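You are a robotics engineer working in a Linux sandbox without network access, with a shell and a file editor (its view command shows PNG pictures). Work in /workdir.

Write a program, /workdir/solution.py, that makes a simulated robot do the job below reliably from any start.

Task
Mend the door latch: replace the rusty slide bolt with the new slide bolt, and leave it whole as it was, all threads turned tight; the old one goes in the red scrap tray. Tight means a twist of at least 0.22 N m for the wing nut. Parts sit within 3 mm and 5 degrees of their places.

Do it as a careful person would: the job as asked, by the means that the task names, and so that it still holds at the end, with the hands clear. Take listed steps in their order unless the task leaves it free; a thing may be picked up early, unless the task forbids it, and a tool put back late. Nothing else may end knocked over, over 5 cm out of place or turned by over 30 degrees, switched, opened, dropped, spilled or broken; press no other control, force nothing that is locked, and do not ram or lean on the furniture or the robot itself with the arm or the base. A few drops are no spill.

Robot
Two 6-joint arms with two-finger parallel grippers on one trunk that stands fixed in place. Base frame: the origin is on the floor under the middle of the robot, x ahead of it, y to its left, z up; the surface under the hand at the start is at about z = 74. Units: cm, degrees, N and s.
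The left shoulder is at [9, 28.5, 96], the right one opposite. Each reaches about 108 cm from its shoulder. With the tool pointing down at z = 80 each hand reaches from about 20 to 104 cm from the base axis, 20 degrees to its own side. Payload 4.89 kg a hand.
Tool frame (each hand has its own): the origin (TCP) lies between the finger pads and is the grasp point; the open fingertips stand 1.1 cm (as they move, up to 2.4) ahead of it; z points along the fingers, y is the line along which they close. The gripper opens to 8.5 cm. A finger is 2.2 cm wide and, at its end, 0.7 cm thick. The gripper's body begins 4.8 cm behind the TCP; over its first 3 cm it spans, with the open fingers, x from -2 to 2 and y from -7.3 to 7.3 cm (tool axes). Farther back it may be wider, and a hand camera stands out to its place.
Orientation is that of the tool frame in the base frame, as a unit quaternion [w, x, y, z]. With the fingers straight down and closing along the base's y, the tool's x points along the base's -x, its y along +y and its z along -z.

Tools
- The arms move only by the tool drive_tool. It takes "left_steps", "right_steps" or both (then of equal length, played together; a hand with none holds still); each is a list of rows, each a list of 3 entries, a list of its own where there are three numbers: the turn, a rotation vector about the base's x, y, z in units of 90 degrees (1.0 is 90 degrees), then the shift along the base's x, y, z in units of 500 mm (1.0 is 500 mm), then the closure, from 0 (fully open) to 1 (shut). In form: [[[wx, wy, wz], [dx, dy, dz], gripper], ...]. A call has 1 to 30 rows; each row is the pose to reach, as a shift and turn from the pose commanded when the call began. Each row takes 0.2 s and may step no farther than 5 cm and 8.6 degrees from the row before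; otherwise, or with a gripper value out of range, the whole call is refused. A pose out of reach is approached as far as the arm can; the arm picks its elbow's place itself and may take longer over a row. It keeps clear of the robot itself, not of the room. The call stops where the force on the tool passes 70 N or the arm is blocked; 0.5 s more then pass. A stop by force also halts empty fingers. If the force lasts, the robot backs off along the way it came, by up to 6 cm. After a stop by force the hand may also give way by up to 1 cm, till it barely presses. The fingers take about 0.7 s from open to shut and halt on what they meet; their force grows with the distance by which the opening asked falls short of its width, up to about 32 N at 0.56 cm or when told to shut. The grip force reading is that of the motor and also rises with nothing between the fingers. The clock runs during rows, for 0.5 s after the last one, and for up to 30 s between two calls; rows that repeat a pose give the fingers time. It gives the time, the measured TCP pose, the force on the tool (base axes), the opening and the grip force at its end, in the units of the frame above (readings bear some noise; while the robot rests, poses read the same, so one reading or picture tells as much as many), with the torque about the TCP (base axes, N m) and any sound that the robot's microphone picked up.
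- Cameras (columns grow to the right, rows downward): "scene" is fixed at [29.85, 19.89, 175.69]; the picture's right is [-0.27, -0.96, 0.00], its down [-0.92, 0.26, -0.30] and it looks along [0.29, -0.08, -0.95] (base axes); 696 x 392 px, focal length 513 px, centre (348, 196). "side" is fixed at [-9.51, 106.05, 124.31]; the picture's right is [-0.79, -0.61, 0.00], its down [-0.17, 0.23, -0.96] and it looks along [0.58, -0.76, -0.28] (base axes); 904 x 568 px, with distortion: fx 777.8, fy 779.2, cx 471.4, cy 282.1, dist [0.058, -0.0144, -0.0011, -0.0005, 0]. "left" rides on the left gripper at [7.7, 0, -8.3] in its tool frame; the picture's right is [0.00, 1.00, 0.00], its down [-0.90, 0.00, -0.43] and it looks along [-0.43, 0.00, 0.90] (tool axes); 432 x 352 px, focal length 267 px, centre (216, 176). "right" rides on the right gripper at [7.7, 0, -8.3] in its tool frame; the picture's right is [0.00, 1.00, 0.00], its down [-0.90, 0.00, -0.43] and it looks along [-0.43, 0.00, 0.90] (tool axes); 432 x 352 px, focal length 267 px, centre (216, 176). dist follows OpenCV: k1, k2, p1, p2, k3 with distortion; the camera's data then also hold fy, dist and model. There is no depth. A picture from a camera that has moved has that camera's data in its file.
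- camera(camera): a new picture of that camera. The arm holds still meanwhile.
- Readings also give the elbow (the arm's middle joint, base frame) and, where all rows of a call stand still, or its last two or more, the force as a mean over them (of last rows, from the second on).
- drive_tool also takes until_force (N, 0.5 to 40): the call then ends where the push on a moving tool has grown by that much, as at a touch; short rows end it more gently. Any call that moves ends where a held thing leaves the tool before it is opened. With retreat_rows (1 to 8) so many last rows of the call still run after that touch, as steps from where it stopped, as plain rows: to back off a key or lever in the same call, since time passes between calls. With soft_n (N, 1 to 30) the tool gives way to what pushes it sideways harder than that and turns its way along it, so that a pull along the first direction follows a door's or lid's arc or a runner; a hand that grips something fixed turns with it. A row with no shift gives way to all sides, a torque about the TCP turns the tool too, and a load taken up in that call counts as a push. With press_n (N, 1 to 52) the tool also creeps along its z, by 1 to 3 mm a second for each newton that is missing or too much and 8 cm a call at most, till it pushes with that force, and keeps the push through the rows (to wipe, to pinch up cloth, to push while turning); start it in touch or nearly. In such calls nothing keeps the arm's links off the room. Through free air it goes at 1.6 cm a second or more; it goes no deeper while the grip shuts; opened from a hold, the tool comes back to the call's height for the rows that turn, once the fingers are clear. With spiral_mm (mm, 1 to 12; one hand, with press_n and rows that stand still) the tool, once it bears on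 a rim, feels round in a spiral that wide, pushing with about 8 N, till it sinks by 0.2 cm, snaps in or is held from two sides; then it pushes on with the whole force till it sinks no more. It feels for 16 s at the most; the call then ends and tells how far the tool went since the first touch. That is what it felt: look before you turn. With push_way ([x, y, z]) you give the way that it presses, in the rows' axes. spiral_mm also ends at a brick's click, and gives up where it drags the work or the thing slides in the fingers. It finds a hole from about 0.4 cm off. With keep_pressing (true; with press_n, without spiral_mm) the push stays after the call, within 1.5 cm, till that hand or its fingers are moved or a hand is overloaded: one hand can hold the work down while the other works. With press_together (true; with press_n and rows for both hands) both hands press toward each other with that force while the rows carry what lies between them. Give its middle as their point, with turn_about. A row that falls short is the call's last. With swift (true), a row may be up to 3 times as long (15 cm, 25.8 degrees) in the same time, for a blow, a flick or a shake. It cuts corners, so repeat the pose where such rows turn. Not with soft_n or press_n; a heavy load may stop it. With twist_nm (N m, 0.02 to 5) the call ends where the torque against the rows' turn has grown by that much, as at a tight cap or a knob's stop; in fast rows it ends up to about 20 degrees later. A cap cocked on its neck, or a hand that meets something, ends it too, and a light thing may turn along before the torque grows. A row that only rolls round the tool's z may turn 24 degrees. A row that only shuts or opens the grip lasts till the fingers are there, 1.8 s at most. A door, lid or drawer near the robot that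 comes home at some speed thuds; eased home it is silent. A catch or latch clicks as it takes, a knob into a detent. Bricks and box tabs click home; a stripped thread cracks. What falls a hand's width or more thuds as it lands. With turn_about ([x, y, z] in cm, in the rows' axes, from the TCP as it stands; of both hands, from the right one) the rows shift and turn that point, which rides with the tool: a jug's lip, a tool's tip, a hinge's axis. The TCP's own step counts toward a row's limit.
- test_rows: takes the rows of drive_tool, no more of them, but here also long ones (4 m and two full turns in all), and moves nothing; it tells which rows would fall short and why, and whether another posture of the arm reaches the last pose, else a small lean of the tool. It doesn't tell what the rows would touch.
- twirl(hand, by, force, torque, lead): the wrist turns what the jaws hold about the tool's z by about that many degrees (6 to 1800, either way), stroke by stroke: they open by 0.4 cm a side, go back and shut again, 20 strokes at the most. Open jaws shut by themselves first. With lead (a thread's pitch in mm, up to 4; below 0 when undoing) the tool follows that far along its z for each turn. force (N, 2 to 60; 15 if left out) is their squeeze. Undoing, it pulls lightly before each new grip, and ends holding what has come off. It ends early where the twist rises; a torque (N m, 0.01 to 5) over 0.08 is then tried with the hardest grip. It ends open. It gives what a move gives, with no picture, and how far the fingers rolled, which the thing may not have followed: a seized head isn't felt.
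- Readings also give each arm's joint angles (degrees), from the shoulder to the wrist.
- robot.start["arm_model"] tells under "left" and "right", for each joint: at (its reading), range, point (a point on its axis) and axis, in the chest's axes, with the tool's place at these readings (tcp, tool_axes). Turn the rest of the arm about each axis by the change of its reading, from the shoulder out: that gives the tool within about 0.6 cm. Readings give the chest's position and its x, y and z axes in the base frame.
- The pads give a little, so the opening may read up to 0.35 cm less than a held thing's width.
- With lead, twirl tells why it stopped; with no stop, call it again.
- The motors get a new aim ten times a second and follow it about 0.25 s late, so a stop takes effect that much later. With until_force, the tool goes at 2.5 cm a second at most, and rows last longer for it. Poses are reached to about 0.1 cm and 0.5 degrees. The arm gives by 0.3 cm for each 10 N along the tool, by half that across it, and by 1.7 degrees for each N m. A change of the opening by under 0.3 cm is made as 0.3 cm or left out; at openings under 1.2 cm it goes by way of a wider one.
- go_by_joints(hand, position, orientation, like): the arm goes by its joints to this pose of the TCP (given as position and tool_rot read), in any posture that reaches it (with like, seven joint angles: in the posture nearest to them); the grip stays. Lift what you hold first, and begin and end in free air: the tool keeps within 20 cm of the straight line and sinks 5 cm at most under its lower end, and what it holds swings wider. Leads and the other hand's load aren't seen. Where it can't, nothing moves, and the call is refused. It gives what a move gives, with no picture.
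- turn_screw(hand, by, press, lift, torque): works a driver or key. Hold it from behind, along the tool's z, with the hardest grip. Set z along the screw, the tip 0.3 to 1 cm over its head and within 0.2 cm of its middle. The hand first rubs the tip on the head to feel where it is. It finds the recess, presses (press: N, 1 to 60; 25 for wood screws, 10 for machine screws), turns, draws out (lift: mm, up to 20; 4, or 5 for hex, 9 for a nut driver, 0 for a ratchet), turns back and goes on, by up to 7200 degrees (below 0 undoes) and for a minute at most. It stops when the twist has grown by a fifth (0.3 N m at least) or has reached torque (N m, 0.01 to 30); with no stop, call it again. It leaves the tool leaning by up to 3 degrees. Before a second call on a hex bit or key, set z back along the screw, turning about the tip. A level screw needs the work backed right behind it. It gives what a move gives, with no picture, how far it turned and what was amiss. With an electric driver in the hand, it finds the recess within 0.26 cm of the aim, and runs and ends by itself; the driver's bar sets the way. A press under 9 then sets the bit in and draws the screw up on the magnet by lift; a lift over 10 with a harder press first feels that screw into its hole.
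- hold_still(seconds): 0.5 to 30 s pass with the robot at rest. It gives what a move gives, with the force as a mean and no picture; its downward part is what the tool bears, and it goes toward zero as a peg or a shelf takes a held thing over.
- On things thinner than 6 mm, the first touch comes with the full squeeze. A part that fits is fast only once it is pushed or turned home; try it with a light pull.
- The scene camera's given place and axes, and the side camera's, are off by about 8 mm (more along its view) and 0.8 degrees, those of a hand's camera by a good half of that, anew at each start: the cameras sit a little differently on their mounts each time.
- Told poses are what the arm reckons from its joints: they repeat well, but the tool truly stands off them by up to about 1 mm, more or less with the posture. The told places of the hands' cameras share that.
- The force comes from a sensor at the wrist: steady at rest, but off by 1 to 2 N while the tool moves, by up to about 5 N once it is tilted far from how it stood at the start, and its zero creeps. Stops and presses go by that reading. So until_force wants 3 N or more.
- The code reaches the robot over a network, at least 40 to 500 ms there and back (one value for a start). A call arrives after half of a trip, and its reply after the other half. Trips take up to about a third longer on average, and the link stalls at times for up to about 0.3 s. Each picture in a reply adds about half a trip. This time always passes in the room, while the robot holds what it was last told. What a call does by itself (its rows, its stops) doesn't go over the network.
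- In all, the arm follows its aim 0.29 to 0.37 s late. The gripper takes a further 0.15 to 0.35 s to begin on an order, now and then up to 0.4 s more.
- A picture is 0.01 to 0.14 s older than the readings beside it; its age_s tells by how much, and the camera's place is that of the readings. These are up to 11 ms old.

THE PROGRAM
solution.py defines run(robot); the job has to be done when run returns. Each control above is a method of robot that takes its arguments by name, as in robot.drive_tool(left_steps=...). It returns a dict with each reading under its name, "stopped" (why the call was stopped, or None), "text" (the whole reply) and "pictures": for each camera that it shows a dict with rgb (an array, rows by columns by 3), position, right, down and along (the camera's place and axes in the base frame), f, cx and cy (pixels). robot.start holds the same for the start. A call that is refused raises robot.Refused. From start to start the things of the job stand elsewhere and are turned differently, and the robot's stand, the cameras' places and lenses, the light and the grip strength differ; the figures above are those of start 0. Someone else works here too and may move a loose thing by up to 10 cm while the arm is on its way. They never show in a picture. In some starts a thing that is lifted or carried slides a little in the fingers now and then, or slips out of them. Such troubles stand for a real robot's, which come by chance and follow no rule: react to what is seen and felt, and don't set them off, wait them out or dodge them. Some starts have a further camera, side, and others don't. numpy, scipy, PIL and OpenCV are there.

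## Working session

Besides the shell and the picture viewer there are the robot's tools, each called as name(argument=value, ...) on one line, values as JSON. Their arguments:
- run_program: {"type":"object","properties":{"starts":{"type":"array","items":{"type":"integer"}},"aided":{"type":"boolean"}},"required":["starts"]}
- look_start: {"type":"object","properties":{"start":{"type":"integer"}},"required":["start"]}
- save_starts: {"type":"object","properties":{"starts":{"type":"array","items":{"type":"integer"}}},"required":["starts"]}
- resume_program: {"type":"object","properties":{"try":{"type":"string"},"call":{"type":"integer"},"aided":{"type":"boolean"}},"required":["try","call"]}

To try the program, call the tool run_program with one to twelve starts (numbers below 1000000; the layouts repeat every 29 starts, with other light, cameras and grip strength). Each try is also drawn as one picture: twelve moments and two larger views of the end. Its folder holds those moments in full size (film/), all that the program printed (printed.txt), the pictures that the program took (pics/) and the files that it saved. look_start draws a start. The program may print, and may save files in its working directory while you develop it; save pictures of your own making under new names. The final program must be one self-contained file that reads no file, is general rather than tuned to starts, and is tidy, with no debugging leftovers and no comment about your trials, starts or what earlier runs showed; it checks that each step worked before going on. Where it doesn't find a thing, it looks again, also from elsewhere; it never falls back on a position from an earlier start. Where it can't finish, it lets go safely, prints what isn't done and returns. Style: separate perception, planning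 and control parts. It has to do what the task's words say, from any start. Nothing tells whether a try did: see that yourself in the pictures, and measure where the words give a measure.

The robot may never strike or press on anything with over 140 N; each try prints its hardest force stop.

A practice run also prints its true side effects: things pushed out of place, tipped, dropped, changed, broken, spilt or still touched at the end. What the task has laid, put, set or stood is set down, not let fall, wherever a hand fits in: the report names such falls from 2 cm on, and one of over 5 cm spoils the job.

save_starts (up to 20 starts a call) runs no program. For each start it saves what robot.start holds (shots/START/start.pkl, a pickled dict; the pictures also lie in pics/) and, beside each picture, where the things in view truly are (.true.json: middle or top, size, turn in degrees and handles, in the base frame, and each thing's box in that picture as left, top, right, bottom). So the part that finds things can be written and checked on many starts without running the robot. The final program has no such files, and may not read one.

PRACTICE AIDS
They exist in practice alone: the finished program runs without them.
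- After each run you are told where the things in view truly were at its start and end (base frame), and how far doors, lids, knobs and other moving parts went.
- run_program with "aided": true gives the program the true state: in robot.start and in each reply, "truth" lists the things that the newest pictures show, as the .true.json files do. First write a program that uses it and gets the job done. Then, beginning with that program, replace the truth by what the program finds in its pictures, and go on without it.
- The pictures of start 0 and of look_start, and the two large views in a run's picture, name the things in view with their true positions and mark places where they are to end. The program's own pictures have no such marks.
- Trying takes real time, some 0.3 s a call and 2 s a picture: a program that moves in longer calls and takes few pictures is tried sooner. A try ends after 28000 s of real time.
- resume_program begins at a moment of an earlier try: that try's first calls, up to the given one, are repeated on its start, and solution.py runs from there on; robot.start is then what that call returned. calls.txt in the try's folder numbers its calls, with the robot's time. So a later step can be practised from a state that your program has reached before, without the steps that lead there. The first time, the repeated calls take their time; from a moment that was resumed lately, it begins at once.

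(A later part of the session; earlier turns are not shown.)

```bash
cd /workdir; ls; ls dev runs runs/010_start0 | head -150; cat dev/lib1.py; cat dev/aided1.py
```

```text
dev
pics
runs
shots
solution.py
start0
v
dev:
aided1.py
lib0.py
lib1.py
mont.py
pk.py
summ.py

runs:
003_start0
004_start0
005_start0
006_start0
007_start0
008_start0
009_start0
009_start1
009_start5
010_start0
010_start10
010_start11
010_start14
010_start16
010_start19
010_start21
010_start31
010_start44
010_start5

runs/010_start0:
01_park_s.pkl
02_park_l.pkl
03_park_r.pkl
04_high_r.pkl
05_cal_r.pkl
06_cal_r.pkl
07_cal_r.pkl
08_high_l.pkl
09_cal_l.pkl
10_cal_l.pkl
11_cal_l.pkl
12_overnut_l.pkl
13_undo_l.pkl
14_undo_l.pkl
15_nutfree_l.pkl
16_nutup_l.pkl
17_nutlow_l.pkl
18_nutlaid_l.pkl
19_overnut_l.pkl
20_undo_l.pkl
21_undo_l.pkl
22_nutfree_l.pkl
23_nutup_l.pkl
24_nutlow_l.pkl
25_nutlaid_l.pkl
26_nonuts_l.pkl
27_covergrip_l.pkl
28_coverup_l.pkl
29_covercarry_l.pkl
30_coverlaid_l.pkl
31_nocover_r.pkl
32_nocover_r.pkl
33_oldgrip_r.pkl
34_oldup_r.pkl
35_oldcarry_r.pkl
36_oldlaid_r.pkl
37_empty_l.pkl
38_empty_l.pkl
39_empty_l.pkl
40_empty_l.pkl
41_newhigh_l.pkl
42_newlow_l.pkl
43_newpre_l.pkl
44_newgrip_l.pkl
45_newup_l.pkl
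46_newcarry_l.pkl
47_newover_l.pkl
48_newdown_l.pkl
49_newin_l.pkl
50_coverfind_l.pkl
51_covergrip_l.pkl
52_coverover_l.pkl
53_covermid_l.pkl
54_coverdown_l.pkl
55_coveron_l.pkl
56_nutfind_l.pkl
57_nutgrip_l.pkl
58_nutover_l.pkl
59_nuttouch_l.pkl
60_tight_l.pkl
61_nutfind_l.pkl
62_nutgrip_l.pkl
63_nutover_l.pkl
64_nuttouch_l.pkl
65_tight_l.pkl
66_end_l.pkl
67_end_s.pkl
calls.txt
film
film.png
pics
printed.txt
solution.py
import numpy as np, pickle, time
from scipy.spatial.transform import Rotation as Rot
np.set_printoptions(precision=2,suppress=True,linewidth=200)
DOWN=Rot.from_quat([0,1,0,0])
def rq(q): return Rot.from_quat([q[1],q[2],q[3],q[0]])
def down(yaw,tilt=0): return Rot.from_euler('z',yaw,degrees=True)*Rot.from_euler('y',tilt,degrees=True)*DOWN
class Arm:
    def __init__(s,robot,side,st,g=0.0):
        s.r=robot;s.side=side;s.st=st;s.g=g
        s.sync()
    def sync(s):
        s.cp=s.p; s.cyaw=s.yaw
    @property
    def p(s): return np.array(s.st['last'][s.side+'_position'],float)
    @property
    def R(s): return rq(s.st['last'][s.side+'_tool_rot'])
    @property
    def yaw(s): return (s.R*DOWN.inv()).as_euler('ZYX',degrees=True)[0]
    def rd(s,k): return s.st['last'][s.side+'_'+k]
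    def call(s,name,**kw):
        r=getattr(s.r,name)(**kw); s.st['last']=r; return r
    def move(s,p=None,yaw=None,w=None,dz=0,step=3.0,ang=8.0,hold=0,**kw):
        if w is not None: s.g=float(np.clip(1-w/8.52,0,1))
        p=(s.cp if p is None else np.array(p,float))+[0,0,dz]; yaw=s.cyaw if yaw is None else yaw
        while True:
            d=p-s.cp; a=yaw-s.cyaw
            n=max(1,int(np.ceil(max(np.linalg.norm(d)/step,abs(a)/ang))))
            m=min(n,30-hold)
            rows=[[[0,0,a*(i+1)/n/90],list(d*(i+1)/n/50),s.g] for i in range(m)]
            if m==n: rows+=[rows[-1]]*hold
            r=s.call('drive_tool',**{s.side+'_steps':rows},**kw)
            if r['stopped'] or 'press_n' in kw or 'soft_n' in kw:
                s.sync(); return r
            s.cp=s.cp+d*m/n; s.cyaw+=a*m/n
            if m==n: return r
    def show(s,tag=''):
        r=s.st['last']
        e=(s.R*DOWN.inv()).as_euler('ZYX',degrees=True)
        print(tag,'t',r['clock'],'p',s.p,'e',s.p-s.cp,'rot',e,'F',s.rd('ft_force'),'M',s.rd('moment'),'w',s.rd('width'),'gf',s.rd('grasp_force'),(r['stopped'] or '')[:70],extra(r))
def snap(robot,st,cam,name):
    r=robot.camera(camera=cam); r['state']={k:v for k,v in st['last'].items() if k!='pictures'}
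    pickle.dump(r,open(name+'.pkl','wb')); return r
def extra(r):
    return ' | '.join(l for l in r['text'].split('\n') if not l.startswith(('left_','right_','chest','clock','left joints','right joints','stopped in')))
def tr(r,name):
    return [(t['centre'],t['yaw'],t['tilt'],t['foot_top_z']) for t in r['truth'] if t['name']==name and 'centre' in t]
def G(w): return float(np.clip(1-w/8.52,0,1))
def play(A,steps,**kw):
    """steps: list of (dz,yaw_abs,width)"""
    rows=[[[0,0,(y-A.cyaw)/90],[0,0,dz/50],G(w)] for dz,y,w in steps]
    r=A.call('drive_tool',**{A.side+'_steps':rows},**kw)
    A.g=G(steps[-1][2])
    if r['stopped']: A.cp[2]=A.p[2]; A.cyaw=A.yaw
    else: A.cp=A.cp+[0,0,steps[-1][0]]; A.cyaw=steps[-1][1]
    return r
def roll(dz,a,b,w):
    n=int(np.ceil(abs(b-a)/23)); return [(dz,a+(b-a)*(i+1)/n,w) for i in range(n)]
def run(robot):
    t0=time.time()
    st={'last':robot.start}
    K={}
    cnt=[0]
    def shot(cam,name):
        cnt[0]+=1
        r=snap(robot,st,cam,'%02d_%s_%s'%(cnt[0],name,cam[0]))
        for t in r['truth']:
            if 'centre' in t and t['name']!='wing nut': K[t['name']]=t
        return r
    def nutnear(r,p):
        ts=[t for t in r['truth'] if t['name']=='wing nut']
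        return min(ts,key=lambda t:np.hypot(t['centre'][0]-p[0],t['centre'][1]-p[1])) if ts else None
    L=Arm(robot,'left',st);R=Arm(robot,'right',st)
    def park(A):
        if A.cp[2]<92: A.move([A.cp[0],A.cp[1],92],step=4.5)
        A.move([42,50 if A.side=='left' else -50,104],0,w=8.52,step=4.5)
    park(L);park(R)
    shot('scene','park');shot('left','park');shot('right','park')
    c=np.array(K['latch cover']['centre']); old=np.array(K['rusty slide bolt']['centre'])
    M=L if c[1]>=0 else R; O=R if M is L else L
    for A in (O,M):
        A.move([c[0],c[1],96],0,step=4.5); A.show('high'); shot(A.side,'high')
        for yaw in (90,-90,0):
            A.move([c[0],c[1],86],yaw,step=4); A.show('cal'); shot(A.side,'cal')
        if A is O: park(A)
    nb=K['new slide bolt']; a=np.radians(nb['yaw']); u=np.array([np.cos(a),np.sin(a)])
    used=[]
    def spot(r):
        best=None
        for dx in np.arange(-11-r,-32,-1.):
            for dy in np.arange(-26,20,1.):
                p=c[:2]+[dx,dy]; q=p-nb['centre'][:2]; d=np.linalg.norm(q-u*np.clip(q@u,-10,10))
                if d<r+5 or any(np.linalg.norm(p-o)<r+ro+3 for o,ro in used): continue
                if dy-r<-18 and dx+r>-14: continue
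                k=np.hypot(dx,dy)
                if best is None or k<best[0]: best=(k,p)
        used.append((best[1],r)); return best[1]
    ps=[spot(3),spot(3)]; pc=spot(8)
    print('spots',ps,pc)
    studs=[c[:2]+[-4.4,0],c[:2]+[4.4,0]]
    def setdown(A,z,tag):
        A.move([A.cp[0],A.cp[1],z+0.6]); A.move(dz=-1.2,step=0.15,until_force=3); A.show(tag)
    for s,p in zip(studs,ps):
        M.move([*s,84],-90,w=3.0); shot(M.side,'overnut')
        M.move([*s,80.4]); 
        for k in range(18):
            z0=0.0 if k==0 else -0.25
            steps=[] if k==0 else [(z0,90,0),(z0,90,4.8),(z0+0.0625,90,4.8)]+roll(z0+0.0625,90,-90,4.8)
            z=0 if k==0 else z0+0.0625
            steps+=[(z,-90,0)]+roll(z,-90,90,0)+[(z+0.25,90,0)]*3
            play(M,steps); M.show('undo%d'%k)
            if k in (0,6): print(tr(shot(M.side,'undo'),'wing nut'))
            if M.rd('ft_force')[2]>-2 and M.p[2]-M.cp[2]>-0.1: break
        r=shot(M.side,'nutfree'); print(tr(r,'wing nut'),tr(r,'rusty slide bolt'))
        M.move([*s,85]); r=shot(M.side,'nutup')
        M.move([*p,85]); M.move([*p,78.5]); r=shot(M.side,'nutlow'); print(tr(r,'wing nut'))
        setdown(M,76.7,'nutdown'); M.move(w=3.0); M.move([*p,81]);r=shot(M.side,'nutlaid'); print(tr(r,'wing nut')); M.move([*p,85])
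    # cover
    k=c[:2]+[0,-3.7]
    M.move([*c[:2],86],0,w=4.4); shot(M.side,'nonuts')
    M.move([*k,84]); M.move([*k,80.3]); M.move(w=0,hold=2); M.show('covergrip'); shot(M.side,'covergrip')
    M.move(dz=4.5,step=0.5,hold=3); M.show('coverup'); r=shot(M.side,'coverup'); print(tr(r,'latch cover'),tr(r,'rusty slide bolt'))
    M.move([pc[0],pc[1]-3.7,M.cp[2]],step=2); r=shot(M.side,'covercarry'); print(tr(r,'latch cover'))
    setdown(M,76.9,'coverdown'); M.move(w=4.4); M.move([*pc,84]); r=shot(M.side,'coverlaid'); print(tr(r,'latch cover'))
    if M is L: park(L)
    # old bolt
    R.move([*c[:2],88],0,w=8.52,step=4.5); shot('right','nocover')
    R.move([*c[:2],86],-90); r=shot('right','nocover'); print(tr(r,'rusty slide bolt'))
    lug=old[:2]+[0,1.2]
    R.move([*lug,84],w=2.5); R.move([*lug,81.0]); R.move(w=0,hold=2); R.show('oldgrip'); shot('right','oldgrip')
    R.move(dz=4,step=0.7,hold=3); R.show('oldup'); r=shot('right','oldup'); print(tr(r,'rusty slide bolt'))
    tray=np.array(K['red scrap tray']['centre'])
    R.move([tray[0]-1.2,tray[1],85],0,step=2.5); r=shot('right','oldcarry'); print(tr(r,'rusty slide bolt'))
    setdown(R,78.8,'olddown'); R.move(w=2.5); R.move([tray[0],tray[1],92],w=2.5); r=shot('right','oldlaid'); print(tr(r,'rusty slide bolt'))
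    park(R)
    L.move([*c[:2],88],0,w=8.52,step=4.5); shot('left','empty')
    L.move([c[0]-3,c[1],84],0); shot('left','empty')
    L.move([*c[:2],84],90); shot('left','empty')
    L.move([*c[:2],84],-90); shot('left','empty')
    L.move([*c[:2],92],0)
    # new bolt
    nb=K['new slide bolt']
    L.move([*nb['centre'][:2],100],0,step=4.5); shot('left','newhigh'); nb=K['new slide bolt']
    for it in range(3):
        yaw=(nb['yaw']+90)%180-90; flip=abs((nb['yaw']-yaw+180)%360-180)>90
        a=np.radians(nb['yaw']); u=np.array([np.cos(a),np.sin(a)]); p=np.array(nb['centre'][:2])-1.2*u
        L.move([*p,86],yaw); shot('left','newlow')
        if K['new slide bolt']['centre']==nb['centre']: break
        print('MOVED',nb,K['new slide bolt']); nb=K['new slide bolt']
    L.move([*p,81],w=2.5); shot('left','newpre'); print(K['new slide bolt'],nb)
    L.move([*p,78.4]); L.move(w=0,hold=2); L.show('newgrip'); shot('left','newgrip')
    L.move([*p,85],step=1.5,hold=3); L.show('newup'); r=shot('left','newup'); print(tr(r,'new slide bolt'))
    L.move([*lug,85],90 if flip else -90,step=2.5); r=shot('left','newcarry'); print(tr(r,'new slide bolt'))
    L.move([*lug,82.5]); r=shot('left','newover'); print(tr(r,'new slide bolt'))
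    L.move([*lug,80.5],step=0.15,until_force=3); L.show('newdown'); r=shot('left','newdown'); print(tr(r,'new slide bolt'))
    L.move(w=2.5); L.move([*c[:2],86]); L.move(yaw=0,w=8.52); r=shot('left','newin'); print(tr(r,'new slide bolt'))
    if M is R: park(L)
    # cover back
    M.move([*pc,86],0,w=8.52,step=4.5); r=shot(M.side,'coverfind'); cv=K['latch cover']; print(cv)
    yaw=cv['yaw']+90; a=np.radians(cv['yaw']); p=np.array(cv['centre'][:2])+3.7*np.array([np.cos(a),np.sin(a)])
    M.move([*p,81],yaw,w=4.4); M.move([*p,76.9]); M.move(w=0,hold=2); M.show('covergrip'); shot(M.side,'covergrip')
    M.move([*p,84.8],step=1.5); M.move([*k,84.8],0,step=2); r=shot(M.side,'coverover'); print(tr(r,'latch cover'))
    M.move([*k,82.3],step=0.3,until_force=3); M.show('covermid'); r=shot(M.side,'covermid'); print(tr(r,'latch cover'))
    M.move([*k,79.8],step=0.15,until_force=3); M.show('coverdown'); r=shot(M.side,'coverdown'); print(tr(r,'latch cover'))
    M.move(w=4.4); M.move([*c[:2],86]); M.move(w=8.52); r=shot(M.side,'coveron'); print(tr(r,'latch cover'),tr(r,'new slide bolt'))
    for s,p in zip(studs,ps):
        M.move([*p,85],90,w=3.0); M.move([*p,81]); r=shot(M.side,'nutfind'); t=nutnear(r,p); print(t)
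        p=t['centre'][:2]; yaw=t['yaw']%180
        M.move([*p,76.7],yaw); M.move(w=0,hold=1); M.show('nutgrip'); shot(M.side,'nutgrip')
        M.move([*p,85]); M.move([*s,85],90); M.move([*s,82.6]); r=shot(M.side,'nutover'); print(tr(r,'wing nut'))
        M.move([*s,80.6],step=0.15,until_force=3); M.show('nuttouch'); r=shot(M.side,'nuttouch'); print(tr(r,'wing nut'))
        M.cp[:2]=M.cp[:2]
        play(M,[(-0.15,90,0)]*2+roll(-0.15,90,-90,0)+[(0.2,-90,0)]*3); M.show('start')
        z0=-0.2
        for k2 in range(18):
            z=z0-0.0625
            play(M,[(z0,-90,0),(z0,-90,4.8),(z,-90,4.8)]+roll(z,-90,90,4.8)+[(z,90,0)]+roll(z,90,-90,0),twist_nm=0.2); M.show('do%d'%k2); z0=0
            if st['last']['stopped']: break
        for k2 in range(14):
            M.move(yaw=M.cyaw-4,ang=2,hold=3); M.show('tight')
            if M.rd('moment')[2]>0.45: break
        for i in range(2): M.call('hold_still',seconds=0.5); M.show('still')
        r=shot(M.side,'tight'); print(tr(r,'wing nut'),tr(r,'new slide bolt'))
        M.move(w=3.0); M.move([*s,85])
    M.move([*c[:2],86],0,w=8.52); shot(M.side,'end'); park(M); shot('scene','end')
    print('real',time.time()-t0)
```

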